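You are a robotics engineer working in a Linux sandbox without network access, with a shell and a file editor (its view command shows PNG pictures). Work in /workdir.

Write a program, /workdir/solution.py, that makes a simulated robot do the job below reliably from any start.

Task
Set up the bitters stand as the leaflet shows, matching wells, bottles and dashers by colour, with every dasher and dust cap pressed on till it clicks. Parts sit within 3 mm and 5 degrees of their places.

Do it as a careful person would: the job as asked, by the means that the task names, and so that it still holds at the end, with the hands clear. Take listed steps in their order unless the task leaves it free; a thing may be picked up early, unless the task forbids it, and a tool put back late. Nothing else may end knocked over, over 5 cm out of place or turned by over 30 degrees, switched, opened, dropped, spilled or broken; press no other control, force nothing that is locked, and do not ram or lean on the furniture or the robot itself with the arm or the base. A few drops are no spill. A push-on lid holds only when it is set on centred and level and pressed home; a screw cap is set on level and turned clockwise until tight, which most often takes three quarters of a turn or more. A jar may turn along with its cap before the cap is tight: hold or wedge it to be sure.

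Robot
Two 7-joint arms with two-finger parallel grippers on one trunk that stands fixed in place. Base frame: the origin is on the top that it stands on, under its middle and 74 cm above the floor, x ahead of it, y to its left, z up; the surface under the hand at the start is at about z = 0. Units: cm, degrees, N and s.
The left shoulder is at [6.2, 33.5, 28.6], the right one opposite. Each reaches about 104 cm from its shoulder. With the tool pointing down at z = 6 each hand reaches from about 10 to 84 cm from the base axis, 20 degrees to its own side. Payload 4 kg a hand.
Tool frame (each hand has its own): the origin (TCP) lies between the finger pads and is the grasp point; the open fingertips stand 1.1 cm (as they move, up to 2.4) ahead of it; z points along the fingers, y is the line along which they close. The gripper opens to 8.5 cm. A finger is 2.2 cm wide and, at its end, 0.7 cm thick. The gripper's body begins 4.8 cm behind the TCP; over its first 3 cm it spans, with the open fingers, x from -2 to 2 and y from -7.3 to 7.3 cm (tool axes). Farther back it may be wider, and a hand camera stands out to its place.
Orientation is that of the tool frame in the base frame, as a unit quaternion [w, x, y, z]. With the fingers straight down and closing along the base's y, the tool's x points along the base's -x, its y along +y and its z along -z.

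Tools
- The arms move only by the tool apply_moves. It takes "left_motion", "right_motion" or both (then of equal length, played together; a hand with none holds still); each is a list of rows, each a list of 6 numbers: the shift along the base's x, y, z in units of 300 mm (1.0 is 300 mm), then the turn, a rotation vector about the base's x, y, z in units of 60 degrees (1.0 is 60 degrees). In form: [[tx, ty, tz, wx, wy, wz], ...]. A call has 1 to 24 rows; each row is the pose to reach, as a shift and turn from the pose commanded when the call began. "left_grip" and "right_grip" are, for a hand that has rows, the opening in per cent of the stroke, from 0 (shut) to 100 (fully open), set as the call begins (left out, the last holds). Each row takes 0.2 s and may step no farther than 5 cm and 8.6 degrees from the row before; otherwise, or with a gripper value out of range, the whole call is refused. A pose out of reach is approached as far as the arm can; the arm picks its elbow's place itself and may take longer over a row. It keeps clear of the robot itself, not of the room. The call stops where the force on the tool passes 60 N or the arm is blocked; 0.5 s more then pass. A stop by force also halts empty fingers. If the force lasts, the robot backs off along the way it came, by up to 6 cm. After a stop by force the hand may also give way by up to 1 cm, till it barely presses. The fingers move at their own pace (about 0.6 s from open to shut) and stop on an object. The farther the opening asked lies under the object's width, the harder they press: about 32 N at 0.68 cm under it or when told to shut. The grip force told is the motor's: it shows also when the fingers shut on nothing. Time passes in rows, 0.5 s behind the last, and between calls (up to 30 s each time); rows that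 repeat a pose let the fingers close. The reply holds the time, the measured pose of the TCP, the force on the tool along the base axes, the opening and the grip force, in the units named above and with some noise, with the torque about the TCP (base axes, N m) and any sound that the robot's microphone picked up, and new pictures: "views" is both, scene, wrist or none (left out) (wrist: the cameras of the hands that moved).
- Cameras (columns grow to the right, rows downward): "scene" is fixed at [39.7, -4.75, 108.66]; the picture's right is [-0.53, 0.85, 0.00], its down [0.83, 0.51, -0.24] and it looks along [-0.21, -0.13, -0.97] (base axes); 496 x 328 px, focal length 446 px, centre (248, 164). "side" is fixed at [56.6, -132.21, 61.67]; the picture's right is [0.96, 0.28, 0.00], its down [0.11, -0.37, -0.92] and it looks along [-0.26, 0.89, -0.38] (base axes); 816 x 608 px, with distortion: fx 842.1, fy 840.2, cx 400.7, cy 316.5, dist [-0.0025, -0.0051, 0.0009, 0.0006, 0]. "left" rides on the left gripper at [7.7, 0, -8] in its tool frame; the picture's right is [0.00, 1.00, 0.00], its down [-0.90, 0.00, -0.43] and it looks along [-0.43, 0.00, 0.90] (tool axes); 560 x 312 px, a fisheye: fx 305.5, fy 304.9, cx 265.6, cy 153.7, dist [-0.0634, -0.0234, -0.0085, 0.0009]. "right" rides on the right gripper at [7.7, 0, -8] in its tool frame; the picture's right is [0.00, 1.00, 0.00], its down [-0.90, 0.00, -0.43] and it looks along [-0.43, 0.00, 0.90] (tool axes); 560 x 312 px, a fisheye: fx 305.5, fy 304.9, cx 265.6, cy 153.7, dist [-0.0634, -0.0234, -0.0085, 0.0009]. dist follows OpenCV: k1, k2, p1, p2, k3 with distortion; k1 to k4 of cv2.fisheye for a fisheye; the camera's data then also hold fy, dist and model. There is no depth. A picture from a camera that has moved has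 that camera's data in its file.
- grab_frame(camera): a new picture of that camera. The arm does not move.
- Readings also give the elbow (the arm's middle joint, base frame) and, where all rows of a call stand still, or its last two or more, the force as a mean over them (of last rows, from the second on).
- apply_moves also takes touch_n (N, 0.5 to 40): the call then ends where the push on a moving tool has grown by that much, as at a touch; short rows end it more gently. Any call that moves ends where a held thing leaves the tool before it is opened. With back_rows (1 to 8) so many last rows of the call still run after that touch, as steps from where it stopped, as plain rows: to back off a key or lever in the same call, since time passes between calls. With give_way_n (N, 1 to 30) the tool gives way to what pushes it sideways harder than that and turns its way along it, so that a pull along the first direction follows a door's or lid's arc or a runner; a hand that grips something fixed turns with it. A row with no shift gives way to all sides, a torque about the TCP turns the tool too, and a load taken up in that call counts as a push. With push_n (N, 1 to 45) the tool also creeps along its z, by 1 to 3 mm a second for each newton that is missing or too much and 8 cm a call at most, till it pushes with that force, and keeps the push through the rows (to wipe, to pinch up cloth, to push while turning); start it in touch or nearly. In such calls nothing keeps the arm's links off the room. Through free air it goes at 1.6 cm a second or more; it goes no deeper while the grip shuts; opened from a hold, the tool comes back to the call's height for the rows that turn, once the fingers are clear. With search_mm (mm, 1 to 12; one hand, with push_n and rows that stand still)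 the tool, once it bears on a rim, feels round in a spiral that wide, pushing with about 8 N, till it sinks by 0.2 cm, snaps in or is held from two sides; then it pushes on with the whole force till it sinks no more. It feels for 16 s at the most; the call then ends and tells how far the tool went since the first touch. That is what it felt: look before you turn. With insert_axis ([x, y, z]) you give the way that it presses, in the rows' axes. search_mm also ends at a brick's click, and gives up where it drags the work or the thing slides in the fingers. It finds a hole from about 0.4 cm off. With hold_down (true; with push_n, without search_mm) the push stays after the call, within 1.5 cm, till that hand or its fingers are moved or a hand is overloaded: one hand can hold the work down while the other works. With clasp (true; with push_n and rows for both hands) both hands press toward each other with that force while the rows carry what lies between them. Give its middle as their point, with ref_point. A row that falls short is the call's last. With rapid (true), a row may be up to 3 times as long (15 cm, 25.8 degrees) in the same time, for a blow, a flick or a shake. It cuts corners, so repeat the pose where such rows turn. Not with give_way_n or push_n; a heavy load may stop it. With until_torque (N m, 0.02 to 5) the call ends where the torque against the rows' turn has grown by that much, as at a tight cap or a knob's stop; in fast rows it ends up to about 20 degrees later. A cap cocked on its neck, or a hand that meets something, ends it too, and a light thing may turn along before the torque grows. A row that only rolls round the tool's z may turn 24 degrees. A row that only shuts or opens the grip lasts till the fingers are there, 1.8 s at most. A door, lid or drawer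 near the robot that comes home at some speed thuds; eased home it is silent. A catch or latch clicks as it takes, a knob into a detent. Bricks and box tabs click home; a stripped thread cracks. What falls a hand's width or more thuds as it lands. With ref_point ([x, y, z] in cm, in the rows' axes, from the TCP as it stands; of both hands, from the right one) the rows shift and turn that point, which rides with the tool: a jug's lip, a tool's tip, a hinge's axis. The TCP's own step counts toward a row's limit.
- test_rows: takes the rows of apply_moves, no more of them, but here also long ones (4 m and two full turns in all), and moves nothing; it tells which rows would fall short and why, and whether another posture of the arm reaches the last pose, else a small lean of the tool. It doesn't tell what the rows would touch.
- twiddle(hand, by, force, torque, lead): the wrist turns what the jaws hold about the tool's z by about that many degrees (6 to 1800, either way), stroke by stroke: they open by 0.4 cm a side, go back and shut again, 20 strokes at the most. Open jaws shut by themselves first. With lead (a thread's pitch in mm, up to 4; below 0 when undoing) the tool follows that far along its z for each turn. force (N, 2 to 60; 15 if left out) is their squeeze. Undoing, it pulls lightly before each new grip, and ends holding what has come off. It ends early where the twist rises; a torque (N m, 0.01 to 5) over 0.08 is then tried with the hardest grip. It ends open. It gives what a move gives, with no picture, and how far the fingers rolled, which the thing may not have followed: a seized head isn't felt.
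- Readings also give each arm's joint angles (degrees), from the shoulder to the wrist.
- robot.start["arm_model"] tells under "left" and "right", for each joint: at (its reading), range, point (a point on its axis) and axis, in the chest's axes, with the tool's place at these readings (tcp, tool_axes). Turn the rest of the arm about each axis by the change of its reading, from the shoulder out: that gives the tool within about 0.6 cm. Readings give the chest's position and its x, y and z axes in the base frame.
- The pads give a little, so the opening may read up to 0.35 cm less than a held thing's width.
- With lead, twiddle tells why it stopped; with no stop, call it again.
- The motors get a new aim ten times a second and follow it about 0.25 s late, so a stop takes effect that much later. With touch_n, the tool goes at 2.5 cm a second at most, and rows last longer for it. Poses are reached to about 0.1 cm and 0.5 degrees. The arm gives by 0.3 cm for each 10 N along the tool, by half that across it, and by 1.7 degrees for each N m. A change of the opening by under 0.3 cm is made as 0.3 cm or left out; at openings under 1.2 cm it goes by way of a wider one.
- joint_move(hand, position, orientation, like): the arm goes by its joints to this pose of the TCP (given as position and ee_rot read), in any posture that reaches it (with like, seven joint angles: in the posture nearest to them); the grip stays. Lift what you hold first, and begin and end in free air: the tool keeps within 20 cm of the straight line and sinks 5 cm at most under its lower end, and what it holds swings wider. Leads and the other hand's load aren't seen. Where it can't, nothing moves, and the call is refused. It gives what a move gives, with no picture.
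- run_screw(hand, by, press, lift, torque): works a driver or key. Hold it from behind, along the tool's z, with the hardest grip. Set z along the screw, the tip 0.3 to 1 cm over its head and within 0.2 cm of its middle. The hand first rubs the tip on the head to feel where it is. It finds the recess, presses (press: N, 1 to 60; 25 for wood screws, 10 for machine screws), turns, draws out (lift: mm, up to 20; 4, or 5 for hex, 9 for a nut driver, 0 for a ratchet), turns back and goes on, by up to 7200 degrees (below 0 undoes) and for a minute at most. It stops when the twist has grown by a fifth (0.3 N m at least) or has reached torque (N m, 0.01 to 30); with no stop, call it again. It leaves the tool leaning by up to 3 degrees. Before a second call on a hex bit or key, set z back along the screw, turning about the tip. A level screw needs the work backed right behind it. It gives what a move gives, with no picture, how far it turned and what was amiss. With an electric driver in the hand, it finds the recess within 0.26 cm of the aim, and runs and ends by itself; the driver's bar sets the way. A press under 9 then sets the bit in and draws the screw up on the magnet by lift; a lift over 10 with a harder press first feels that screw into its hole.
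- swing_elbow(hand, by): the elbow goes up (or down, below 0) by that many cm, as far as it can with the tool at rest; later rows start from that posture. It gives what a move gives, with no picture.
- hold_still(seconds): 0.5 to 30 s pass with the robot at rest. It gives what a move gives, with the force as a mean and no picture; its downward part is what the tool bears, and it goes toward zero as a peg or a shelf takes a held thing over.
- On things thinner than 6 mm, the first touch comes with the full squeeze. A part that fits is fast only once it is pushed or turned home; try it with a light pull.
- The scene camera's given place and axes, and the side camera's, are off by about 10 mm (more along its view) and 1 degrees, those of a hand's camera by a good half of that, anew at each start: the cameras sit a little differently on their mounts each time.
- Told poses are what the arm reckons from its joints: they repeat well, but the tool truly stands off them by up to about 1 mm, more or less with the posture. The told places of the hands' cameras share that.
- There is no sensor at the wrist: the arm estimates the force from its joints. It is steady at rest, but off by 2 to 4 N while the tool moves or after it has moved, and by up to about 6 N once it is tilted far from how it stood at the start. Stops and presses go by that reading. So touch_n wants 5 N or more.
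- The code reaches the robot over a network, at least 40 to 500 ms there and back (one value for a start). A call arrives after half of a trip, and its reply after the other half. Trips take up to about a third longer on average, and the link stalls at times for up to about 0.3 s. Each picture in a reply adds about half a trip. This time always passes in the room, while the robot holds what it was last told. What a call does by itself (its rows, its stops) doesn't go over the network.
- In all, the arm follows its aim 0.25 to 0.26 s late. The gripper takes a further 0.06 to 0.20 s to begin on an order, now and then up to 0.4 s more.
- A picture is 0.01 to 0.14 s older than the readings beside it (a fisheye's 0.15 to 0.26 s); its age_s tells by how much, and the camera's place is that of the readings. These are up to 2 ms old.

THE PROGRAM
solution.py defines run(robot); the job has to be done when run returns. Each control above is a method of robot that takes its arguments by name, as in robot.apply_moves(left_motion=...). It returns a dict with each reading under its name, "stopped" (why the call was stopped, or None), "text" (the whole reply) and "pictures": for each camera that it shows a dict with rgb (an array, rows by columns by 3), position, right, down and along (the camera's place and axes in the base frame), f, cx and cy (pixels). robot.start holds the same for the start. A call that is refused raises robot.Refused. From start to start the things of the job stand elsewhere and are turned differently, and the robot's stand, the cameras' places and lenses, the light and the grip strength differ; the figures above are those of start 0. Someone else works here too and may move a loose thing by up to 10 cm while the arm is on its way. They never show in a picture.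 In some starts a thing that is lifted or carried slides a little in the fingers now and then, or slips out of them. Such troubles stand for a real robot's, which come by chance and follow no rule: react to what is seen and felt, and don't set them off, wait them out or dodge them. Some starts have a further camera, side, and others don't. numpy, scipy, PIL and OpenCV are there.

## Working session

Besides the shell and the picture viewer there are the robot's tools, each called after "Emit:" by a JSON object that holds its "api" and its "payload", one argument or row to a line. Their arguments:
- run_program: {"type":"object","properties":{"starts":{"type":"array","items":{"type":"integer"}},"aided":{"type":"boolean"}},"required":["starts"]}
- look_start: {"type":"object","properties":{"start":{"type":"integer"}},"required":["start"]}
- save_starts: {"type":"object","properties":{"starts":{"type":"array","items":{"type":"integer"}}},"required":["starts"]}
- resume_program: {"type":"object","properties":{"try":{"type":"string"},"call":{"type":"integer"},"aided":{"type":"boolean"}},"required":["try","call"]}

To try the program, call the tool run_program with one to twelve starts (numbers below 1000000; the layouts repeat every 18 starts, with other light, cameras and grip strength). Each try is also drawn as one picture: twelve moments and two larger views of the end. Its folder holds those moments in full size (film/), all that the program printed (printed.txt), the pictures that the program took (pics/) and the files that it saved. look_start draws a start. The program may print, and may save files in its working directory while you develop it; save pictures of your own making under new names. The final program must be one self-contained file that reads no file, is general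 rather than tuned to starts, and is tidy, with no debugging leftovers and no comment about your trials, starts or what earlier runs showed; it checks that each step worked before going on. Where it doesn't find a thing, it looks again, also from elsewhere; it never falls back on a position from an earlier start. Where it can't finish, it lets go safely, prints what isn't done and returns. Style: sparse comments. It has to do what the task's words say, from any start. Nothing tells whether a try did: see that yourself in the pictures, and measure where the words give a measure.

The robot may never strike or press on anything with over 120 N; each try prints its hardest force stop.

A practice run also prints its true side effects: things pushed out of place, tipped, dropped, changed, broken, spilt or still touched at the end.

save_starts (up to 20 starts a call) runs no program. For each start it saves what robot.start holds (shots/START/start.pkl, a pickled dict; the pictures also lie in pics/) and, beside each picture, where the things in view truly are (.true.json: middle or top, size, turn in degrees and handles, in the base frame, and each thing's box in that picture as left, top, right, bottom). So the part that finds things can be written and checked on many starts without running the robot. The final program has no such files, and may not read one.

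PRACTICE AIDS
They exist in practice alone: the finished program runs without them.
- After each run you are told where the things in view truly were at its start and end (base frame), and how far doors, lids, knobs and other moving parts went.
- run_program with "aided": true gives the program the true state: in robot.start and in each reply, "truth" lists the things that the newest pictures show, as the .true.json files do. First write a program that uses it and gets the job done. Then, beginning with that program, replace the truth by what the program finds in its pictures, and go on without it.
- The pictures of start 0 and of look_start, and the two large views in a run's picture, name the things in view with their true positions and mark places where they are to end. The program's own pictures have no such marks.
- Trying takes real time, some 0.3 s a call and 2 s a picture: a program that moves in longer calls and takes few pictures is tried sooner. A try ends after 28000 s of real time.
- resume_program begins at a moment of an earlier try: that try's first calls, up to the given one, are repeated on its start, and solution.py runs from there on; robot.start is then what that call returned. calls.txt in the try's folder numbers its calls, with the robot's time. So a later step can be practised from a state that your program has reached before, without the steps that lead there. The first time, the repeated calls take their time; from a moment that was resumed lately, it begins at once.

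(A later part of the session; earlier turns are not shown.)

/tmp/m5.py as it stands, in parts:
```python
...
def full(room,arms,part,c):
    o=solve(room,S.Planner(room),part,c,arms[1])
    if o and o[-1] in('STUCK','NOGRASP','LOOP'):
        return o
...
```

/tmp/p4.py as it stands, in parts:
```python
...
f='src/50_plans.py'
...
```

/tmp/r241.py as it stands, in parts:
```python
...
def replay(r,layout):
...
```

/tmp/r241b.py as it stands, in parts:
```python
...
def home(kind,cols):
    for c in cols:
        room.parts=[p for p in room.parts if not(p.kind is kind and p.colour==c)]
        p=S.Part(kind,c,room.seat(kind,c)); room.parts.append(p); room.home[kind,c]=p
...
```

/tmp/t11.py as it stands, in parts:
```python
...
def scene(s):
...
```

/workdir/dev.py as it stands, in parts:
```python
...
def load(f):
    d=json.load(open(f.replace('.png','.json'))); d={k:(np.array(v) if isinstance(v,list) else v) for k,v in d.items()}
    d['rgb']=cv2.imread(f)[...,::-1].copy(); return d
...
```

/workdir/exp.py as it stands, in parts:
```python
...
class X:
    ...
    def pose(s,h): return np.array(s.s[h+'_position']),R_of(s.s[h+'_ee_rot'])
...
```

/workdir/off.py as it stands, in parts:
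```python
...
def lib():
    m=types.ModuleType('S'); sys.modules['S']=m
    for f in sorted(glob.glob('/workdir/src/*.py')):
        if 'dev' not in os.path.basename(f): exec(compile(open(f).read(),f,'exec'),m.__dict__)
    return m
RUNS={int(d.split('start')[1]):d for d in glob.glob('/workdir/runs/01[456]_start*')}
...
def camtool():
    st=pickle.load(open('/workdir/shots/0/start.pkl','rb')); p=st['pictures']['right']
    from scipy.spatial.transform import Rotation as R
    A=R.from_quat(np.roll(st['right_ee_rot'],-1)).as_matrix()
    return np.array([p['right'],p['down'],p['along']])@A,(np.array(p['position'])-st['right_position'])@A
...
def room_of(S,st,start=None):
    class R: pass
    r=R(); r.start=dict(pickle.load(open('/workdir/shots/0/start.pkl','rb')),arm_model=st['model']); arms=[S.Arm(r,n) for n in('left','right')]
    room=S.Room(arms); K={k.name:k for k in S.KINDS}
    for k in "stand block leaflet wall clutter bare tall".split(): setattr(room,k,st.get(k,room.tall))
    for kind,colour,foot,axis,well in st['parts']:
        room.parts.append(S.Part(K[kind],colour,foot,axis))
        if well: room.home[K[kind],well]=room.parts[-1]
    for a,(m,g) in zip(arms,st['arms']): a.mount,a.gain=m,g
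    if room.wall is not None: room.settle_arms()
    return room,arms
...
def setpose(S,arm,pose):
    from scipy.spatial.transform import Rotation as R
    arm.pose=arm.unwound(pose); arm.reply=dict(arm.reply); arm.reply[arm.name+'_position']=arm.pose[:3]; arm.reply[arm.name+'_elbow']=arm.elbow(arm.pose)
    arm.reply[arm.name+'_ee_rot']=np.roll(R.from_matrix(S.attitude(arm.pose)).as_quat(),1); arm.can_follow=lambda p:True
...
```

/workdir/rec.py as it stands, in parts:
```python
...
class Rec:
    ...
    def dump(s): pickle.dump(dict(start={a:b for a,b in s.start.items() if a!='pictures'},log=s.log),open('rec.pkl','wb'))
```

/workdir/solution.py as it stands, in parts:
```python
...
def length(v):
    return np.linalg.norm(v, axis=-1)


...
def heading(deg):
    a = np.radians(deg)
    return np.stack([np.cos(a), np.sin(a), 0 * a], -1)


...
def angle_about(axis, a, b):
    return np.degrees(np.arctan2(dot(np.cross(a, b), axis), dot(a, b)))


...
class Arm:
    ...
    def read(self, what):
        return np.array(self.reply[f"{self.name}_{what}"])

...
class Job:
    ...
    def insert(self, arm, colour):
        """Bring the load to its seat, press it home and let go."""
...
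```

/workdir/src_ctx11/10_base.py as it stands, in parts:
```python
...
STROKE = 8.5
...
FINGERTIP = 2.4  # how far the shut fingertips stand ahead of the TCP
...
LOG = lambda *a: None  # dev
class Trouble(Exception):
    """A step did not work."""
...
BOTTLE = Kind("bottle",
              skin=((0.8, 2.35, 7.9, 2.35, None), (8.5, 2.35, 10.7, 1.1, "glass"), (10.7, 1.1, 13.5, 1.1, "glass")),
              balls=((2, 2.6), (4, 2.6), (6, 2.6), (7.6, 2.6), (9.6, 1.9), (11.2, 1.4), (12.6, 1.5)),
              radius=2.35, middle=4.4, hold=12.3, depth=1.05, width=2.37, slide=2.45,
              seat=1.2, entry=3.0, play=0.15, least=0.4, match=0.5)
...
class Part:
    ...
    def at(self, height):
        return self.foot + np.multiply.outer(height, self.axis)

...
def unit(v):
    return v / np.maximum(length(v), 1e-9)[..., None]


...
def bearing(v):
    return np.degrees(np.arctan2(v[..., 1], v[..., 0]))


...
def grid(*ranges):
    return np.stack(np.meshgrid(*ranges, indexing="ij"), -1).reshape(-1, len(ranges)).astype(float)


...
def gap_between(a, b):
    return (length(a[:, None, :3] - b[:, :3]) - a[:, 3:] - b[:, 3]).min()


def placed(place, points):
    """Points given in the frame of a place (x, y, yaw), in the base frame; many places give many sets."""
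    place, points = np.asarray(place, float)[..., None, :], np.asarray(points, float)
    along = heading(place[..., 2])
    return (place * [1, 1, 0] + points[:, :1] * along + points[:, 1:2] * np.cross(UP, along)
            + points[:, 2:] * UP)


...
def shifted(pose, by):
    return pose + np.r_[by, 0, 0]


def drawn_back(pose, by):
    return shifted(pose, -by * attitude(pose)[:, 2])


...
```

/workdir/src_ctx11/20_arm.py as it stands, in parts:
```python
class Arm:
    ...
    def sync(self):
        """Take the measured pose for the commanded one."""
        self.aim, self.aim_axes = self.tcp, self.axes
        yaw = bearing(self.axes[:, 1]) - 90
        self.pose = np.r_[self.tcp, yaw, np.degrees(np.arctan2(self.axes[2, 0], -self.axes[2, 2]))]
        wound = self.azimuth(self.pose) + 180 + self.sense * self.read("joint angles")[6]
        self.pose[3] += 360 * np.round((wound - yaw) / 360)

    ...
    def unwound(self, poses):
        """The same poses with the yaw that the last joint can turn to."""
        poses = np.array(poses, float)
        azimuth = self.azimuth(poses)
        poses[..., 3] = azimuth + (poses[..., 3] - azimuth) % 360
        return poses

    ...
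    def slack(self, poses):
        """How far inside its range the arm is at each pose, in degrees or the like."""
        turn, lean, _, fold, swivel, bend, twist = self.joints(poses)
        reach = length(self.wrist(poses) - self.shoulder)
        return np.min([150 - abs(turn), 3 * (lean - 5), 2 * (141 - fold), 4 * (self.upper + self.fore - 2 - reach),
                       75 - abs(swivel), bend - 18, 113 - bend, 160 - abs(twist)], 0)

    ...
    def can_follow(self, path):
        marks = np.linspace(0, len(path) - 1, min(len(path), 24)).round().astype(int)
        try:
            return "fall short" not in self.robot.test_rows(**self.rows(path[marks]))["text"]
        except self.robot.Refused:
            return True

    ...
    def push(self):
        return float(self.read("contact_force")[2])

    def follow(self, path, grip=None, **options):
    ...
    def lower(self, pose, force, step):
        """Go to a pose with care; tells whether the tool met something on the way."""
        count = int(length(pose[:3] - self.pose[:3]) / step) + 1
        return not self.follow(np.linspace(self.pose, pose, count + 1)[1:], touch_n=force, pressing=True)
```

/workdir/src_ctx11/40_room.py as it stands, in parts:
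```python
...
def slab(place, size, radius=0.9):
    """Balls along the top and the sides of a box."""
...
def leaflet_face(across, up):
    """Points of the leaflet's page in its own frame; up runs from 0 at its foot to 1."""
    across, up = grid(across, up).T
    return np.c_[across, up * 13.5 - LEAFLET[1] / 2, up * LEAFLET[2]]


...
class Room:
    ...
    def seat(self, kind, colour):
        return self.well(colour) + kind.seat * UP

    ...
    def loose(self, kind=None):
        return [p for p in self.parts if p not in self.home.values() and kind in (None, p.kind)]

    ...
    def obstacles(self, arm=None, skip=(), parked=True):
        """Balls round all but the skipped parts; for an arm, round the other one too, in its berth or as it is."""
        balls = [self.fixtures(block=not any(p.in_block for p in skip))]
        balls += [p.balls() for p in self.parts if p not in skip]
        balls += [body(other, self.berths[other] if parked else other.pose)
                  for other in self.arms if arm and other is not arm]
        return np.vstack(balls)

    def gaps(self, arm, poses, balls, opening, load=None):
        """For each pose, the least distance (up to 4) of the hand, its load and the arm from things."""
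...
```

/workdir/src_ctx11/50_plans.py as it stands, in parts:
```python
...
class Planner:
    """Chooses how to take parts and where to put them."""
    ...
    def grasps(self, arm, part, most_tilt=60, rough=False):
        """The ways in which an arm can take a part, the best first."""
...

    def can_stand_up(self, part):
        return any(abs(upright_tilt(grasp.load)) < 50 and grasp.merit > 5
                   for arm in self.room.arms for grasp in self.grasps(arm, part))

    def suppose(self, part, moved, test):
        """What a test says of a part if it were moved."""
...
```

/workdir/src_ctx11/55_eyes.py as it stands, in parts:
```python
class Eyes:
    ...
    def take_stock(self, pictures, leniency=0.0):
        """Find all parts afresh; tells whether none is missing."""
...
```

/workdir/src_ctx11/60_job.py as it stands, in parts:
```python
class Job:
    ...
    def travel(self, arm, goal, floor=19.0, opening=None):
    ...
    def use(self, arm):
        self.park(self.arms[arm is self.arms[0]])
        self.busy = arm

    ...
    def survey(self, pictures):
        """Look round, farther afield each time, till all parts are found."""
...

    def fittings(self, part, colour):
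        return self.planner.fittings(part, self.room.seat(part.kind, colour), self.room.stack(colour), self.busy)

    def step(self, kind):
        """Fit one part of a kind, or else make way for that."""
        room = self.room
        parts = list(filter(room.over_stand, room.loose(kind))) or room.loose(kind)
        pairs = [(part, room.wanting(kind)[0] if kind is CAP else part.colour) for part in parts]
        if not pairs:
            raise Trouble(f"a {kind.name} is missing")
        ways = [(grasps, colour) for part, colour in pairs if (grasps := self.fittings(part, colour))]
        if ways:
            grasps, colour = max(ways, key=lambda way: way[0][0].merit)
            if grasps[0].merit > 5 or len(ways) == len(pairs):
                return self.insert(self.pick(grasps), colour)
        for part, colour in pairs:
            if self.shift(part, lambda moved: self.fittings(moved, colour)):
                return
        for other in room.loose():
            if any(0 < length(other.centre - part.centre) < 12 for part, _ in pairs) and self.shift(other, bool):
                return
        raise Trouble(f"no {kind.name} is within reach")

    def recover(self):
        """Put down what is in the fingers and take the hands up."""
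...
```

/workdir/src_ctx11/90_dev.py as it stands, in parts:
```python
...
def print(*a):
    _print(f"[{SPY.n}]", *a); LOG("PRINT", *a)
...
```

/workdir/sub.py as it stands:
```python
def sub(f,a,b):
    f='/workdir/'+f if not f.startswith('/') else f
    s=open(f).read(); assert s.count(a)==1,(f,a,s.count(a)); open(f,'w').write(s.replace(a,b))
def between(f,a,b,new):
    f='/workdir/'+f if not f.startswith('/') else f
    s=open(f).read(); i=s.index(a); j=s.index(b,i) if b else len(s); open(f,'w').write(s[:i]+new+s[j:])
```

View /workdir/v/c252.png

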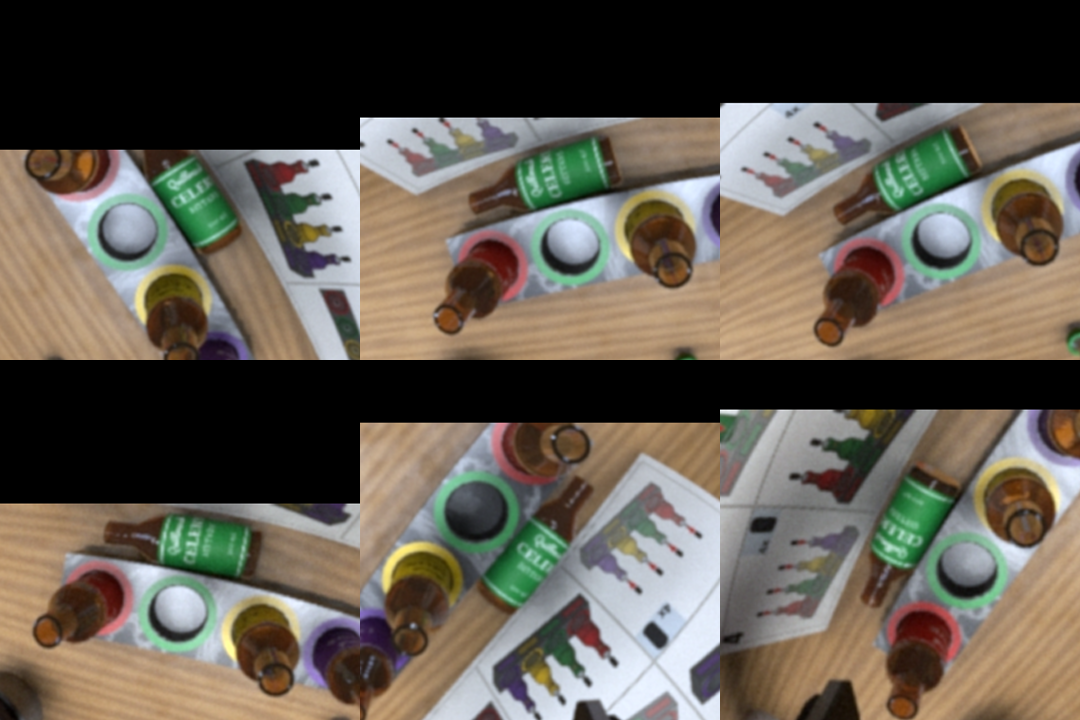

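```bash
cd /workdir && cat > /tmp/sl.py <<'E'
import sys; sys.path.insert(0,'/workdir')
from off import *
import re
S=lib()
for d in sorted(glob.glob('/workdir/runs/0*')):
    if not os.path.exists(d+'/log.txt'): continue
    sol=open(d+'/solution.py').read() if os.path.exists(d+'/solution.py') else ''
    scen='def _drop' in sol or 'Job.work = ' in sol or 'Job.insert = ' in sol or 'Job.carry = ' in sol
    L=open(d+'/log.txt').read()
    for m in re.finditer(r'\[(\d+) \d+s\] PRINT Setback: the (\w+) (bottle|dasher|dust cap) slipped',L):
        n=int(m[1]); c,k=m[2],m[3]
        fs=sorted(glob.glob(d+'/state_*.pkl'))
        a=[f for f in fs if int(f[-8:-4])<=n]; b=[f for f in fs if int(f[-8:-4])>n]
        if not a or not b: print(d[-12:],c,k,'no state after'); continue
        A,B=(pickle.load(open(f,'rb')) for f in (a[-1],b[0]))
        new=[p for p in B['parts'] if p[0]==k and p[1]==c and not any(q[0]==k and q[1]==c and S.length(q[2]-p[2])<.8 for q in A['parts'])]
        old=[p for p in A['parts'] if p[0]==k and p[1]==c and not any(q[0]==k and q[1]==c and S.length(q[2]-p[2])<.8 for q in B['parts'])]
        st=B['stand']; u=S.heading(st[2]); v=np.cross(S.UP,u); v*=np.sign(v[:2]@(B['leaflet'][:2]-st[:2]))
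        rel=lambda p:[round(float((p[2]-np.r_[st[:2],0])@w)) for w in (u,v)]
        print(d.split('/')[-1],'S' if scen else ' ',k,'from',[rel(p) for p in old],'to',[(rel(p),'up' if p[3][2]>.9 else 'lie%d'%(S.angle_about(S.UP,u,p[3]*[1,1,0])%180),round(float(p[2][2]),1)) for p in new])
E
./py /tmp/sl.py | cut -c1-130
```

```text
028_start53   bottle from [] to []
030_start65   bottle from [[-38, -22]] to [([4, 0], 'up', 1.2)]
031_start55 S bottle from [[-16, -19]] to [([-7, -11], 'up', 0.0)]
031_start55 S dasher from [[10, -20]] to [([11, 0], 'up', 13.3)]
031_start55 S dust cap from [[22, 12]] to [([10, 6], 'up', 0.0)]
031_start56 S bottle from [[8, -12]] to [([7, -11], 'up', 0.0)]
031_start56 S bottle from [] to []
031_start56 S dasher from [[-5, -15]] to [([-12, -16], 'lie165', 1.3)]
031_start56 S dust cap from [] to []
031_start57 S bottle from [[-23, 8]] to [([11, 0], 'up', 1.2)]
031_start57 S dasher from [[20, -4]] to [([-11, 0], 'up', 13.3)]
031_start57 S dust cap from [] to []
031_start59 S bottle from [[-34, -14]] to []
031_start62 S bottle from [] to []
031_start62 S bottle from [[-37, -11]] to [([-25, -9], 'up', 0.0)]
031_start62 S dasher from [[-3, -12]] to [([-4, 0], 'up', 13.3)]
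031_start62 S dust cap from [[28, 8]] to [([4, 0], 'up', 17.8)]
031_start66 S bottle from [[-37, 8]] to [([-37, 5], 'lie103', 2.4)]
031_start66 S dasher from [[-22, -11]] to [([-11, 0], 'up', 13.3)]
031_start66 S dust cap from [[26, -6]] to []
031_start67 S bottle from [[-11, -12]] to [([11, 0], 'up', 1.2)]
031_start67 S dasher from [[39, -16]] to [([2, -12], 'lie21', 1.4)]
031_start67 S dust cap from [[25, -7]] to [([11, -18], 'lie123', 0.6)]
031_start68 S bottle from [[6, -30]] to [([-11, 0], 'up', 1.2)]
031_start68 S dasher from [[-7, -22]] to []
033_start54 S bottle from [[-31, -6]] to [([-1, -2], 'up', 4.3)]
033_start55 S bottle from [[-16, -19]] to [([3, -3], 'up', 4.2)]
033_start57 S bottle from [[-23, 8]] to [([7, 0], 'up', 4.2)]
033_start58 S bottle from [[22, -18]] to [([-3, -3], 'up', 4.2)]
033_start59 S bottle from [[-34, -14]] to [([1, -3], 'up', 4.2)]
033_start60 S bottle from [[-25, -20]] to [([1, -5], 'lie89', 2.4)]
033_start62 S bottle from [[-39, -27]] to [([3, -2], 'up', 4.2)]
033_start63 S bottle from [[27, -10]] to [([-8, -5], 'lie89', 2.4)]
034_start61   bottle from [[-19, -39]] to [([-23, -40], 'lie96', 2.4)]
034_start61   bottle from [] to []
/035_start61 red bottle no state after
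037_start74   bottle from [[8, -12]] to [([-27, -11], 'lie58', 2.4)]
037_start75   dasher from [[15, -16]] to [([12, -18], 'lie24', 1.4)]
039_start93   dasher from [[1, -14]] to [([-17, -9], 'lie160', 1.4)]
039_start97   dasher from [[15, -22]] to [([33, 21], 'up', 0.0)]
039_start98   dasher from [[35, -1]] to [([33, 1], 'lie107', 1.4)]
040_start118   bottle from [[-12, -21]] to [([-10, -22], 'lie163', 2.4)]
041_start127   dust cap from [] to []
041_start135   bottle from [[27, -10]] to [([31, -9], 'lie7', 2.3)]
041_start135   bottle from [[8, -23]] to [([10, -22], 'lie34', 2.4)]
042_start158   bottle from [[27, -1]] to [([28, 4], 'lie111', 2.4)]
042_start158   bottle from [] to []
042_start159   dasher from [[7, -38]] to [([-7, -22], 'lie174', 1.4)]
042_start161   dasher from [[8, -11]] to [([-20, -26], 'lie68', 1.4)]
042_start161   dasher from [[-12, -15]] to [([-9, -16], 'lie71', 1.3)]
043_start125   bottle from [] to []
043_start125   dasher from [[8, -11]] to [([-24, -22], 'lie29', 1.4)]
044_start192   bottle from [] to []
```

```bash
cd /workdir && cat sub.py && cat scen/topple.py scen/bottledrops.py | head -90 && ./py - <<'E'
from sub import sub
sub('src/50_plans.py','''    def can_stand_up(self, part):
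''','''    def clearings(self, bottle):
        """Directions and distances, about along its axis, in which a lying bottle can slide to where it can be taken."""
        balls, found = self.room.obstacles(skip=[bottle]), []
        least = min(gap_between(bottle.balls(), balls), 0) - 0.3
        ways = np.arange(3, 46, 3)
        for sense in (0, 180):
            headings = heading(bearing(bottle.axis) + sense + np.array([0, 3, -3, 6, -6, 10, -10, 15, -15]))
            slides = [[replace(bottle, foot=bottle.foot + way * ahead) for way in ways] for ahead in headings]
            slides = [list(itertools.takewhile(lambda moved: gap_between(moved.balls(), balls) > least, slide))
                      for slide in slides]
            ahead, slide = max(zip(headings, slides), key=lambda pair: len(pair[1]))
            for way, moved in zip(ways, slide):
                if length(self.room.bare - moved.centre).min() < 6 and self.suppose(bottle, moved, self.can_take):
                    found.append((ahead, way))
                    break
        return sorted(found, key=lambda clearing: clearing[1])

    def pushes(self, bottle):
        """Arms and their first and last poses for pushing a lying bottle clear with the shut fingers, the best first."""
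        found = []
        for (ahead, way), arm in itertools.product(self.clearings(bottle), self.room.arms):
            by_foot = ahead @ bottle.axis > 0
            balls, others = self.room.obstacles(arm), self.room.obstacles(arm, [bottle])
            for height, turn, tilt in grid((1.6, 3.0)[:1 + by_foot], np.arange(0, 360, 30), np.arange(-40, 41, 10)):
                first = np.r_[bottle.at(0 if by_foot else BOTTLE.height)[:2], height, bearing(ahead) + turn, tilt]
                first = arm.unwound(drawn_back(shifted(first, -3 * ahead), FINGERTIP))
                last = shifted(first, (way + 2) * ahead)
                down, up = (np.linspace(pose, drawn_back(pose, 12), 5) for pose in (first, last))
                merit = self.merit(arm, down, balls, 0)
                if merit > 0:
                    merit = min(merit, self.merit(arm, np.vstack([between([first, last], 2.0), up]), others, 0),
                                self.merit(arm, up[-1:], others, STROKE))
                if merit > 0:
                    found.append((merit + by_foot - way / 20 - abs(tilt) / 60, arm, first, last))
        return [push[1:] for push in sorted(found, key=lambda push: -push[0])]

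    def can_take(self, bottle):
        return any(grasp.hold == BOTTLE.middle and grasp.merit > 5
                   for arm in self.room.arms for grasp in self.grasps(arm, bottle))

    def can_stand_up(self, part):
''')
sub('src/60_job.py','''    def fittings(self, part, colour):
''','''    def push_clear(self, bottle):
        """Slide a lying bottle out of a place that is too tight to take it in, if there is a way to."""
        for arm, first, last in self.planner.pushes(bottle)[:18:3]:
            self.use(arm)
            with contextlib.suppress(NoWay):
                self.travel(arm, drawn_back(first, 12), opening=0)
                if arm.can_follow(between([arm.pose, first, last], 3.0)):
                    break
        else:
            return False
        LOG("PRINT push", bottle, arm.name, first.round(1), last.round(1))  # dev
        if arm.lower(first, 9, 0.45):
            raise Trouble(f"the fingers met something on their way to the {bottle}")
        arm.lower(last, 10, 0.45)
        arm.sync()
        LOG("pushed to", arm.pose.round(1), arm.read("contact_force"))  # dev
        back = shifted(arm.pose, unit(first - last)[:3])
        arm.follow(between([arm.pose, back, drawn_back(back, 12)], 1.5))
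        self.survey([])
        return True

    def fittings(self, part, colour):
''')
sub('src/60_job.py','''                return
        raise Trouble(f"no {kind.name} is within reach")
''','''                return
        if not any(self.push_clear(part) for part in parts if kind is BOTTLE and part.lying):
            raise Trouble(f"no {kind.name} is within reach")
''')
E
cat > /tmp/r252b.py <<'E'
import sys; sys.path.insert(0,'/tmp')
from r241 import *
P,k,room,eyes,arms,hs=replay('056_start252',0)
Q=[p for p in P if hs[0]<p.call<hs[2]]
print(eyes.take_stock(Q),[(str(p),p.foot.round(1),p.axis.round(2)) for p in room.loose(S.BOTTLE)],len(room.home))
for a in arms: setpose(S,a,room.berths[a])
b=room.loose(S.BOTTLE)[0]; pl=S.Planner(room)
t=time.time(); print(pl.clearings(b),time.time()-t)
t=time.time(); U=pl.pushes(b); print(len(U),time.time()-t)
for a,f,l in U[:10]: print(a.name,f,l)
E
./py /tmp/r252b.py
```

```text
def sub(f,a,b):
    f='/workdir/'+f if not f.startswith('/') else f
    s=open(f).read(); assert s.count(a)==1,(f,a,s.count(a)); open(f,'w').write(s.replace(a,b))
def between(f,a,b,new):
    f='/workdir/'+f if not f.startswith('/') else f
    s=open(f).read(); i=s.index(a); j=s.index(b,i) if b else len(s); open(f,'w').write(s[:i]+new+s[j:])
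DROP = {"n": 0}
_step2 = Job.step
class Enough(Exception): pass
def step2(job, kind):
    if kind is not BOTTLE: raise Enough()
    room = job.room
    if "rng" not in DROP: DROP["rng"] = np.random.default_rng(int(SPY.start["pictures"]["left"]["rgb"].sum()))
    rng = DROP["rng"]
    if (len(room.home), DROP["n"]) in ((0, 0), (2, 1)):
        DROP["n"] += 1
        ways = [g for p in room.loose(BOTTLE) if (g := job.fittings(p, p.colour))]
        arm = job.pick(ways[int(rng.integers(len(ways)))])
        spots = list(itertools.islice(job.planner.free_spots(arm.tcp), 4))
        for i in rng.permutation(len(spots)):
            poses = job.planner.placing(arm, arm.load, spots[i])[0]
            poses = poses + [0, 0, 1.5, 0, 40]
            poses = poses[arm.slack(poses) > 0]
            poses = poses[room.gaps(arm, poses, room.obstacles(arm), 4, arm.load) > 0.5] if len(poses) else poses
            if len(poses):
                job.travel(arm, poses[int(rng.integers(len(poses)))], floor=0); break
        print("INJECT", arm.load, arm.carried().foot.round(1))
        arm.load = None
        arm.send(np.array([arm.pose] * 6), grip=5, pressing=True)
        raise Trouble("toppled")
    _step2(job, kind)
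Job.step = step2
def assemble(job):
    room = job.room
    rng = np.random.default_rng(int(SPY.start["pictures"]["left"]["rgb"].sum()))
    for part in room.loose(BOTTLE):
        colour = part.colour
        G = job.fittings(part, colour)
        if not G: continue
        try: arm = job.pick(G)
        except Trouble as t: print(t); continue
        pose = job.planner.placing(arm, arm.load, room.seat(BOTTLE, colour))[0][0]
        way = heading(bearing(part.foot - room.well(colour)) + rng.uniform(-30, 30))
        job.travel(arm, shifted(pose, 17 * UP + 8 * way), floor=0)
        d = rng.uniform(0.5, 4.5)
        arm.move(shifted(pose, 17 * UP + (d + 0.5) * way))
        others = np.vstack([p.balls() for p in room.parts])
        low = gap_to(others, (room.well(colour) + d * way)[None])[0] > 2.8
        if low: arm.move(shifted(arm.pose, -rng.uniform(8.5, 10.5) * UP), 1.5)
        arm.load = None
        arm.send(np.array([shifted(arm.pose, -k * 0.25 * way) for k in (1, 2, 3, 4, 4)]), grip=4.5, pressing=True)
        arm.move(shifted(arm.pose, 8 * UP))
        r = job.eyes.robot.grab_frame(camera="scene")
        T = [t for t in r["truth"] if t["name"] == colour + " bitters bottle"]
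        c = np.array(T[0]["centre"]) if T else np.zeros(3)
        rel = (c - room.well(colour)) @ np.array([heading(room.stand[2]), heading(room.stand[2] + 90), UP]).T
        print(colour, "d %.1f" % d, "low" if low else "high", rel.round(1), T and T[0].get("tilt"))
        room.parts.append(Part(BOTTLE, colour, c - 6.75 * UP))
    pictures = []
    for _ in range(2):
        job.rounds += 1
        for arm in sorted(job.arms, key=lambda arm: arm is not job.busy):
            pictures += job.views(arm, [*job.over_table(arm), *job.over_stand(arm, [(0, 27, 90 + 70 * job.rounds)])])
    for a in job.arms: job.park(a)
    T = job.eyes.robot.grab_frame(camera="scene")["truth"]
    pickle.dump((T, len(pictures)), open("truth.pkl", "wb"))
    room.home = {(k, c): None for k in KINDS for c in COLOURS}; room.pressed = set(room.home)
Job.assemble = assemble
True [('green bottle', array([33.2, -0.5,  2.3]), array([-0.75,  0.66,  0.  ]))] 3
[(array([ 0.75, -0.66,  0.  ]), np.int64(30))] 4.537058353424072
0 4.828965187072754
```

```bash
cd /workdir && cat > /tmp/r252c.py <<'E'
import sys; sys.path.insert(0,'/tmp')
from r241 import *
P,k,room,eyes,arms,hs=replay('056_start252',0)
Q=[p for p in P if hs[0]<p.call<hs[2]]
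eyes.take_stock(Q)
class J: pass
st=dict(stand=room.stand,block=room.block,leaflet=room.leaflet,wall=room.wall,clutter=room.clutter,tall=room.tall,bare=room.bare,
 parts=[(p.kind.name,p.colour,p.foot,p.axis,next((c for (k,c),q in room.home.items() if q is p),None)) for p in room.parts],arms=[(a.mount,a.gain) for a in arms],busy=None,model=pickle.load(open('shots/0/start.pkl','rb'))['arm_model'])
pickle.dump(st,open('/tmp/st252.pkl','wb'))
E
./py /tmp/r252c.py; cat > /tmp/r252d.py <<'E'
import sys; sys.path.insert(0,'/workdir')
from off import *
S=lib(); room,arms=room_of(S,pickle.load(open('/tmp/st252.pkl','rb')))
for a in arms: setpose(S,a,room.berths[a])
b=room.loose(S.BOTTLE)[0]; pl=S.Planner(room)
G={'stand':S.slab(room.stand,S.STAND),'mast':S.MAST,'clutter':room.clutter,'tall':room.tall,'home':np.vstack([p.balls() for p in room.home.values()]),
   'leaflet':np.c_[S.placed(room.leaflet,S.leaflet_face(np.linspace(-20.5,20.5,22),np.linspace(.02,.98,16))),np.full(352,1.3)]}
for way in range(0,40,3):
    m=S.replace(b,foot=b.foot+way*S.heading(S.bearing(b.axis)))
    print(way,{k:round(float(S.gap_between(m.balls(),v)),1) for k,v in G.items() if len(v)},S.length(room.bare-m.centre).min().round(1),room.parts and pl.suppose(b,m,pl.can_take))
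for sign in (1,-1):
  ahead=sign*S.heading(S.bearing(b.axis))
  for arm in arms:
    R=[]
    for h,turn,tilt in S.grid((1.6,3.0)[:1+(sign>0)],np.arange(0,360,15),np.arange(-60,61,5)):
        first=np.r_[b.at(0 if sign>0 else 13.5)[:2],h,S.bearing(ahead)+turn,tilt]
        first=arm.unwound(S.drawn_back(S.shifted(first,-3*ahead),S.FINGERTIP))
        if arm.slack(first)>0:
            R.append((room.gaps(arm,first[None],room.obstacles(arm),0)[0],h,turn,tilt,arm.slack(first),first))
    R.sort(key=lambda r:-r[0])
    for r in R[:5]: print(sign,arm.name,np.array(r[:5]),{k:round(float(room.gaps(arm,r[5][None],np.vstack([v,S.MAST]),0)[0]),1) for k,v in G.items() if k!='mast'})
E
./py /tmp/r252d.py
```

```text
0 {'stand': -0.3, 'mast': 16.7, 'clutter': 28.0, 'tall': 58.0, 'home': 1.9, 'leaflet': -0.1} 4.9 False
3 {'stand': -0.5, 'mast': 15.5, 'clutter': 27.4, 'tall': 61.0, 'home': 1.2, 'leaflet': -0.0} 4.6 False
6 {'stand': -0.6, 'mast': 14.8, 'clutter': 26.6, 'tall': 64.0, 'home': 0.8, 'leaflet': -0.1} 2.9 False
9 {'stand': -0.7, 'mast': 14.1, 'clutter': 26.2, 'tall': 67.0, 'home': 0.8, 'leaflet': 0.0} 2.5 False
12 {'stand': -0.8, 'mast': 13.5, 'clutter': 26.0, 'tall': 70.0, 'home': 0.9, 'leaflet': 0.0} 2.4 False
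15 {'stand': -0.5, 'mast': 13.4, 'clutter': 26.0, 'tall': 73.0, 'home': 2.1, 'leaflet': 0.1} 2.4 False
18 {'stand': 1.5, 'mast': 13.4, 'clutter': 26.0, 'tall': 76.0, 'home': 4.1, 'leaflet': 0.1} 2.4 False
21 {'stand': 4.2, 'mast': 13.5, 'clutter': 26.1, 'tall': 79.0, 'home': 6.6, 'leaflet': 1.4} 2.4 True
24 {'stand': 7.1, 'mast': 13.9, 'clutter': 26.6, 'tall': 82.0, 'home': 9.2, 'leaflet': 3.7} 2.4 True
27 {'stand': 10.0, 'mast': 14.2, 'clutter': 27.3, 'tall': 85.0, 'home': 12.0, 'leaflet': 6.4} 2.4 True
30 {'stand': 13.0, 'mast': 14.9, 'clutter': 28.3, 'tall': 88.0, 'home': 14.9, 'leaflet': 9.2} 2.4 True
33 {'stand': 15.9, 'mast': 16.0, 'clutter': 29.5, 'tall': 91.0, 'home': 17.7, 'leaflet': 12.1} 2.4 False
36 {'stand': 18.9, 'mast': 17.4, 'clutter': 31.0, 'tall': 94.0, 'home': 20.6, 'leaflet': 15.1} 2.3 False
39 {'stand': 21.9, 'mast': 19.0, 'clutter': 32.6, 'tall': 97.0, 'home': 23.6, 'leaflet': 18.0} 4.0 False
1 left [ -0.04   3.   225.     0.    20.46] {'stand': 1.2, 'clutter': 4.0, 'tall': 4.0, 'home': -0.0, 'leaflet': 0.4}
1 left [ -0.04   3.   225.     5.    25.64] {'stand': 1.3, 'clutter': 4.0, 'tall': 4.0, 'home': -0.0, 'leaflet': 0.0}
1 left [ -0.16   3.   300.    10.    11.24] {'stand': 1.5, 'clutter': 4.0, 'tall': 4.0, 'home': -0.2, 'leaflet': 0.2}
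1 left [ -0.24   3.   225.    10.    21.94] {'stand': 1.4, 'clutter': 4.0, 'tall': 4.0, 'home': -0.0, 'leaflet': -0.2}
1 left [ -0.25   3.   315.    10.     7.46] {'stand': 1.4, 'clutter': 4.0, 'tall': 4.0, 'home': -0.0, 'leaflet': -0.2}
1 right [ -0.04   3.   225.     0.    15.99] {'stand': 1.2, 'clutter': 4.0, 'tall': 4.0, 'home': -0.0, 'leaflet': 0.4}
1 right [ -0.04   3.   225.     5.    16.75] {'stand': 1.3, 'clutter': 4.0, 'tall': 4.0, 'home': -0.0, 'leaflet': 0.0}
1 right [ -0.16   3.   300.    10.     3.49] {'stand': 1.5, 'clutter': 4.0, 'tall': 4.0, 'home': -0.2, 'leaflet': 0.2}
1 right [ -0.24   3.   225.    10.    12.1 ] {'stand': 1.4, 'clutter': 4.0, 'tall': 4.0, 'home': -0.0, 'leaflet': -0.2}
1 right [ -0.25   3.   315.    10.    14.69] {'stand': 1.4, 'clutter': 4.0, 'tall': 4.0, 'home': -0.0, 'leaflet': -0.2}
-1 left [-0.12  1.6  60.   10.    2.96] {'stand': 0.4, 'clutter': 2.9, 'tall': 2.9, 'home': -0.1, 'leaflet': -0.1}
-1 left [-0.61  1.6  60.   15.    7.96] {'stand': 0.5, 'clutter': 2.8, 'tall': 2.8, 'home': 0.5, 'leaflet': -0.6}
-1 left [ -0.7    1.6  165.    -5.     3.76] {'stand': 0.0, 'clutter': 3.0, 'tall': 3.0, 'home': -0.7, 'leaflet': -0.5}
-1 left [ -0.92   1.6  165.   -10.    11.58] {'stand': 0.0, 'clutter': 2.9, 'tall': 2.9, 'home': -0.9, 'leaflet': -0.4}
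-1 left [-0.94  1.6  75.   15.    3.87] {'stand': 0.6, 'clutter': 2.8, 'tall': 2.8, 'home': 1.0, 'leaflet': -0.9}
-1 right [  0.57   1.6  195.    55.     9.03] {'stand': 0.6, 'clutter': 1.3, 'tall': 1.3, 'home': 1.3, 'leaflet': 1.3}
-1 right [ 0.53  1.6  75.    5.   12.81] {'stand': 0.6, 'clutter': 3.0, 'tall': 3.0, 'home': 0.7, 'leaflet': 0.5}
-1 right [  0.51   1.6  195.    50.    10.35] {'stand': 0.5, 'clutter': 1.7, 'tall': 1.7, 'home': 1.7, 'leaflet': 1.4}
-1 right [  0.46   1.6   15.   -45.    36.22] {'stand': 0.5, 'clutter': 1.5, 'tall': 1.5, 'home': 1.5, 'leaflet': 0.9}
-1 right [  0.46   1.6  195.    45.    12.08] {'stand': 0.5, 'clutter': 1.9, 'tall': 1.9, 'home': 1.9, 'leaflet': 0.9}
```

```bash
cd /workdir && cat > /tmp/mk.py <<'E'
import sys; sys.path.insert(0,'/tmp')
from t11 import *
out={}
for s in sorted(RUNS):
    room,arms=scene(s)
    out[s%18]=dict(stand=room.stand,block=room.block,leaflet=room.leaflet,wall=room.wall,clutter=room.clutter,tall=room.tall,bare=room.bare,
      parts=[(p.kind.name,p.colour,p.foot,p.axis,None) for p in room.parts],arms=[(a.mount,a.gain) for a in arms],busy=None,model=pickle.load(open(f'shots/{s%18}/start.pkl','rb'))['arm_model'])
    v=S.heading(room.leaflet[2]+90); u=S.heading(room.leaflet[2])
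    d=(room.leaflet-room.stand)*[1,1,0]
    print(s%18,'channel %.1f'%(d@v-9.65-3.7),'offset %.0f'%(d@u),'skew %.0f'%((room.leaflet[2]-room.stand[2]+90)%180-90))
pickle.dump(out,open('/workdir/rooms.pkl','wb'))
E
./py /tmp/mk.py
cat > /tmp/m7.py <<'E'
import sys; sys.path.insert(0,'/workdir')
from off import *
S=lib(); ROOMS=pickle.load(open('/workdir/rooms.pkl','rb'))
def cases(s,n,seed=0):
    rng=np.random.default_rng(seed+s)
    for k in range(n):
        room,arms=room_of(S,ROOMS[s])
        for a in arms: setpose(S,a,room.berths[a])
        cols=list(rng.permutation(S.COLOURS)); c=str(cols[0]); seated=int(rng.integers(4))
        for cc in cols[1:1+seated]:
            p=[p for p in room.loose(S.BOTTLE) if p.colour==cc][0]; p.foot=room.seat(S.BOTTLE,str(cc)); room.home[S.BOTTLE,str(cc)]=p
        b=[p for p in room.loose(S.BOTTLE) if p.colour==c][0]
        u=S.heading(room.stand[2]); v=np.cross(S.UP,u); v*=np.sign(v[:2]@(room.leaflet-room.stand)[:2])
        side=(-1,1)[k%2]
        for _ in range(60):
            along=rng.uniform(-14,14); ang=rng.normal(0,4)
            b.axis=S.heading(room.stand[2]+ang+180*rng.integers(2))
            b.foot=np.r_[room.stand[:2],2.35]+along*u+side*(6.1+4.3*abs(np.sin(np.radians(ang)))+rng.exponential(.3))*v-4.4*b.axis
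            if S.gap_between(b.balls(),room.obstacles(skip=[b]))>-.55: break
        else: continue
        yield f'{s}.{k} {"chan" if side>0 else "open"} n{seated} al{along:.0f}',room,arms,b
def kinds(room,b):
    pl=S.Planner(room); G=[g for a in room.arms for g in pl.grasps(a,b)]
    if not G: G=[g for a in room.arms for g in pl.grasps(a,b,rough=True)]
    return '-' if not G else 'B' if any(g.hold!=S.BOTTLE.hold for g in G) else 'N'
if __name__=='__main__':
  for s in map(int,sys.argv[1:]):
    for name,room,arms,b in cases(s,6):
        t=time.time(); r=[kinds(room,b)]
        if r[0]!='B':
            pl=S.Planner(room); r.append(f'c{len(pl.clearings(b))}p{len(pl.pushes(b))}')
            if room.home:
                room.parts=[p for p in room.parts if p not in room.home.values()]; room.home={}
                r.append('empty '+kinds(room,b)+f' p{len(pl.pushes(b))}')
        print(name,*r,flush=True)
E
(./py /tmp/m7.py 0 1 2 3 4 5 6 7 8 > /tmp/m7a.txt 2>&1 &) ; timeout 520 ./py /tmp/m7.py 9 10 11 12 13 14 15 16 17 > /tmp/m7b.txt 2>&1; cat /tmp/m7a.txt /tmp/m7b.txt | paste - - -
```

```text
0 channel 5.8 offset 3 skew 2
1 channel 9.7 offset -8 skew 5
2 channel 5.0 offset 5 skew 5
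3 channel 12.5 offset -8 skew -7
4 channel 3.5 offset -4 skew -5
5 channel 6.7 offset -1 skew 3
6 channel 3.5 offset 4 skew 3
7 channel 4.4 offset -19 skew 3
8 channel 11.5 offset -2 skew 10
9 channel 4.6 offset -2 skew 6
10 channel 6.9 offset 5 skew 19
11 channel 8.3 offset -10 skew 6
12 channel 6.9 offset 5 skew -6
13 channel 6.4 offset -0 skew -1
14 channel 4.0 offset -2 skew 6
15 channel 9.2 offset 5 skew -16
16 channel 8.5 offset 3 skew -16
17 channel 9.6 offset -1 skew -4
0.0 open n1 al3 B	0.1 chan n2 al10 - c1p21 empty - p60	0.2 open n3 al1 - c2p4 empty - p94
0.3 chan n0 al4 - c2p25	0.4 open n3 al5 - c1p0 empty - p3	0.5 chan n2 al1 - c2p0 empty - p39
1.0 open n0 al7 - c1p44	1.1 chan n1 al-1 - c2p3 empty - p211	1.2 open n0 al-6 N c1p155
1.3 chan n2 al1 B	1.4 open n1 al-7 - c1p0 empty - p0	1.5 chan n0 al9 N c2p195
2.0 open n1 al-9 N c2p52 empty N p153	2.1 chan n2 al-10 - c1p0 empty - p20	2.2 open n3 al5 - c2p20 empty - p221
2.3 chan n2 al-11 - c1p0 empty - p8	2.4 open n2 al-3 - c2p23 empty - p212	2.5 chan n1 al-9 - c1p0 empty - p11
3.0 open n0 al2 - c1p97	3.1 chan n0 al7 B	3.2 open n2 al7 - c1p3 empty - p75
3.3 chan n2 al-6 - c1p10 empty - p90	3.4 open n0 al2 N c1p106	3.5 chan n2 al-4 N c1p25 empty N p175
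4.0 open n3 al-12 N c1p18 empty N p170	4.2 open n3 al8 - c1p10 empty - p24	4.4 open n0 al8 - c2p41
5.0 open n3 al0 - c1p2 empty - p88	5.1 chan n0 al-13 - c1p12	5.2 open n1 al-0 - c1p13 empty - p87
5.3 chan n1 al-12 - c2p0 empty - p56	5.4 open n3 al-13 N c1p39 empty N p166	5.5 chan n1 al-8 - c1p19 empty - p26
6.0 open n1 al-4 - c1p8 empty - p60	6.2 open n1 al-12 N c1p17 empty N p116	6.4 open n2 al2 - c1p0 empty - p23
7.0 open n3 al-14 B	7.2 open n1 al-1 - c0p0 empty - p0	7.4 open n0 al-6 - c0p0
8.0 open n3 al-5 - c1p16 empty - p171	8.1 chan n1 al-11 N c1p78 empty N p82	8.2 open n0 al-9 N c0p0
8.3 chan n1 al12 - c1p0 empty - p29	8.4 open n0 al-9 N c0p0	8.5 chan n2 al-8 - c2p104 empty - p248
9.0 open n1 al3 - c1p9 empty - p77	9.1 chan n2 al-12 - c0p0 empty - p0	9.2 open n3 al7 - c2p14 empty - p201
9.3 chan n3 al-10 - c0p0 empty - p0	9.4 open n2 al12 N c2p23 empty N p192	9.5 chan n0 al-12 - c0p0
10.0 open n0 al9 - c1p123	10.1 chan n1 al12 - c1p0 empty - p23	10.2 open n3 al0 - c1p23 empty - p175
10.3 chan n2 al4 N c1p0 empty N p90	10.4 open n0 al-1 - c1p66	10.5 chan n1 al10 N c1p6 empty N p143
11.0 open n1 al-12 - c1p6 empty - p72	11.1 chan n2 al5 - c1p0 empty - p58	11.2 open n2 al-10 N c1p23 empty N p184
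11.3 chan n1 al-10 - c2p0 empty - p109	11.4 open n0 al-13 - c1p34	11.5 chan n2 al-4 - c2p0 empty - p65
12.0 open n3 al-9 N c1p21 empty N p161	12.1 chan n0 al11 - c1p6	12.2 open n2 al-12 - c1p9 empty N p73
12.3 chan n3 al8 - c1p0 empty - p3	12.4 open n0 al-9 N c1p160	12.5 chan n2 al1 - c1p0 empty - p40
13.0 open n3 al9 N c1p3 empty N p72	13.1 chan n3 al11 - c2p0 empty - p85	13.2 open n0 al-2 - c2p45
13.3 chan n3 al-0 - c1p0 empty - p26	13.4 open n2 al7 - c2p48 empty N p237	13.5 chan n0 al6 - c2p72
14.0 open n1 al6 - c2p15 empty - p123	14.1 chan n3 al-14 - c1p0 empty - p11	14.2 open n3 al2 - c1p6 empty - p108
14.3 chan n1 al-14 - c1p4 empty - p4	14.4 open n0 al-5 - c1p0	14.5 chan n0 al-14 - c1p25
15.0 open n3 al-4 - c2p27 empty N p182	15.1 chan n1 al-1 - c0p0 empty - p0	15.2 open n2 al12 - c1p3 empty - p57
15.3 chan n0 al-1 - c1p47	15.4 open n3 al-7 - c2p28 empty - p237	15.5 chan n1 al-4 - c0p0 empty - p0
16.0 open n1 al-11 - c1p17 empty - p47	16.1 chan n0 al-13 N c1p168	16.2 open n0 al5 - c1p29
16.3 chan n3 al-6 - c1p0 empty - p19	16.4 open n1 al-10 - c1p2 empty - p67	16.5 chan n2 al-12 N c1p123 empty N p150
17.0 open n0 al-14 B	17.1 chan n2 al-14 - c1p0 empty - p0	17.2 open n1 al-11 N c1p206 empty N p211
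17.3 chan n0 al-4 - c2p156	17.4 open n2 al-4 - c1p27 empty - p100	
```

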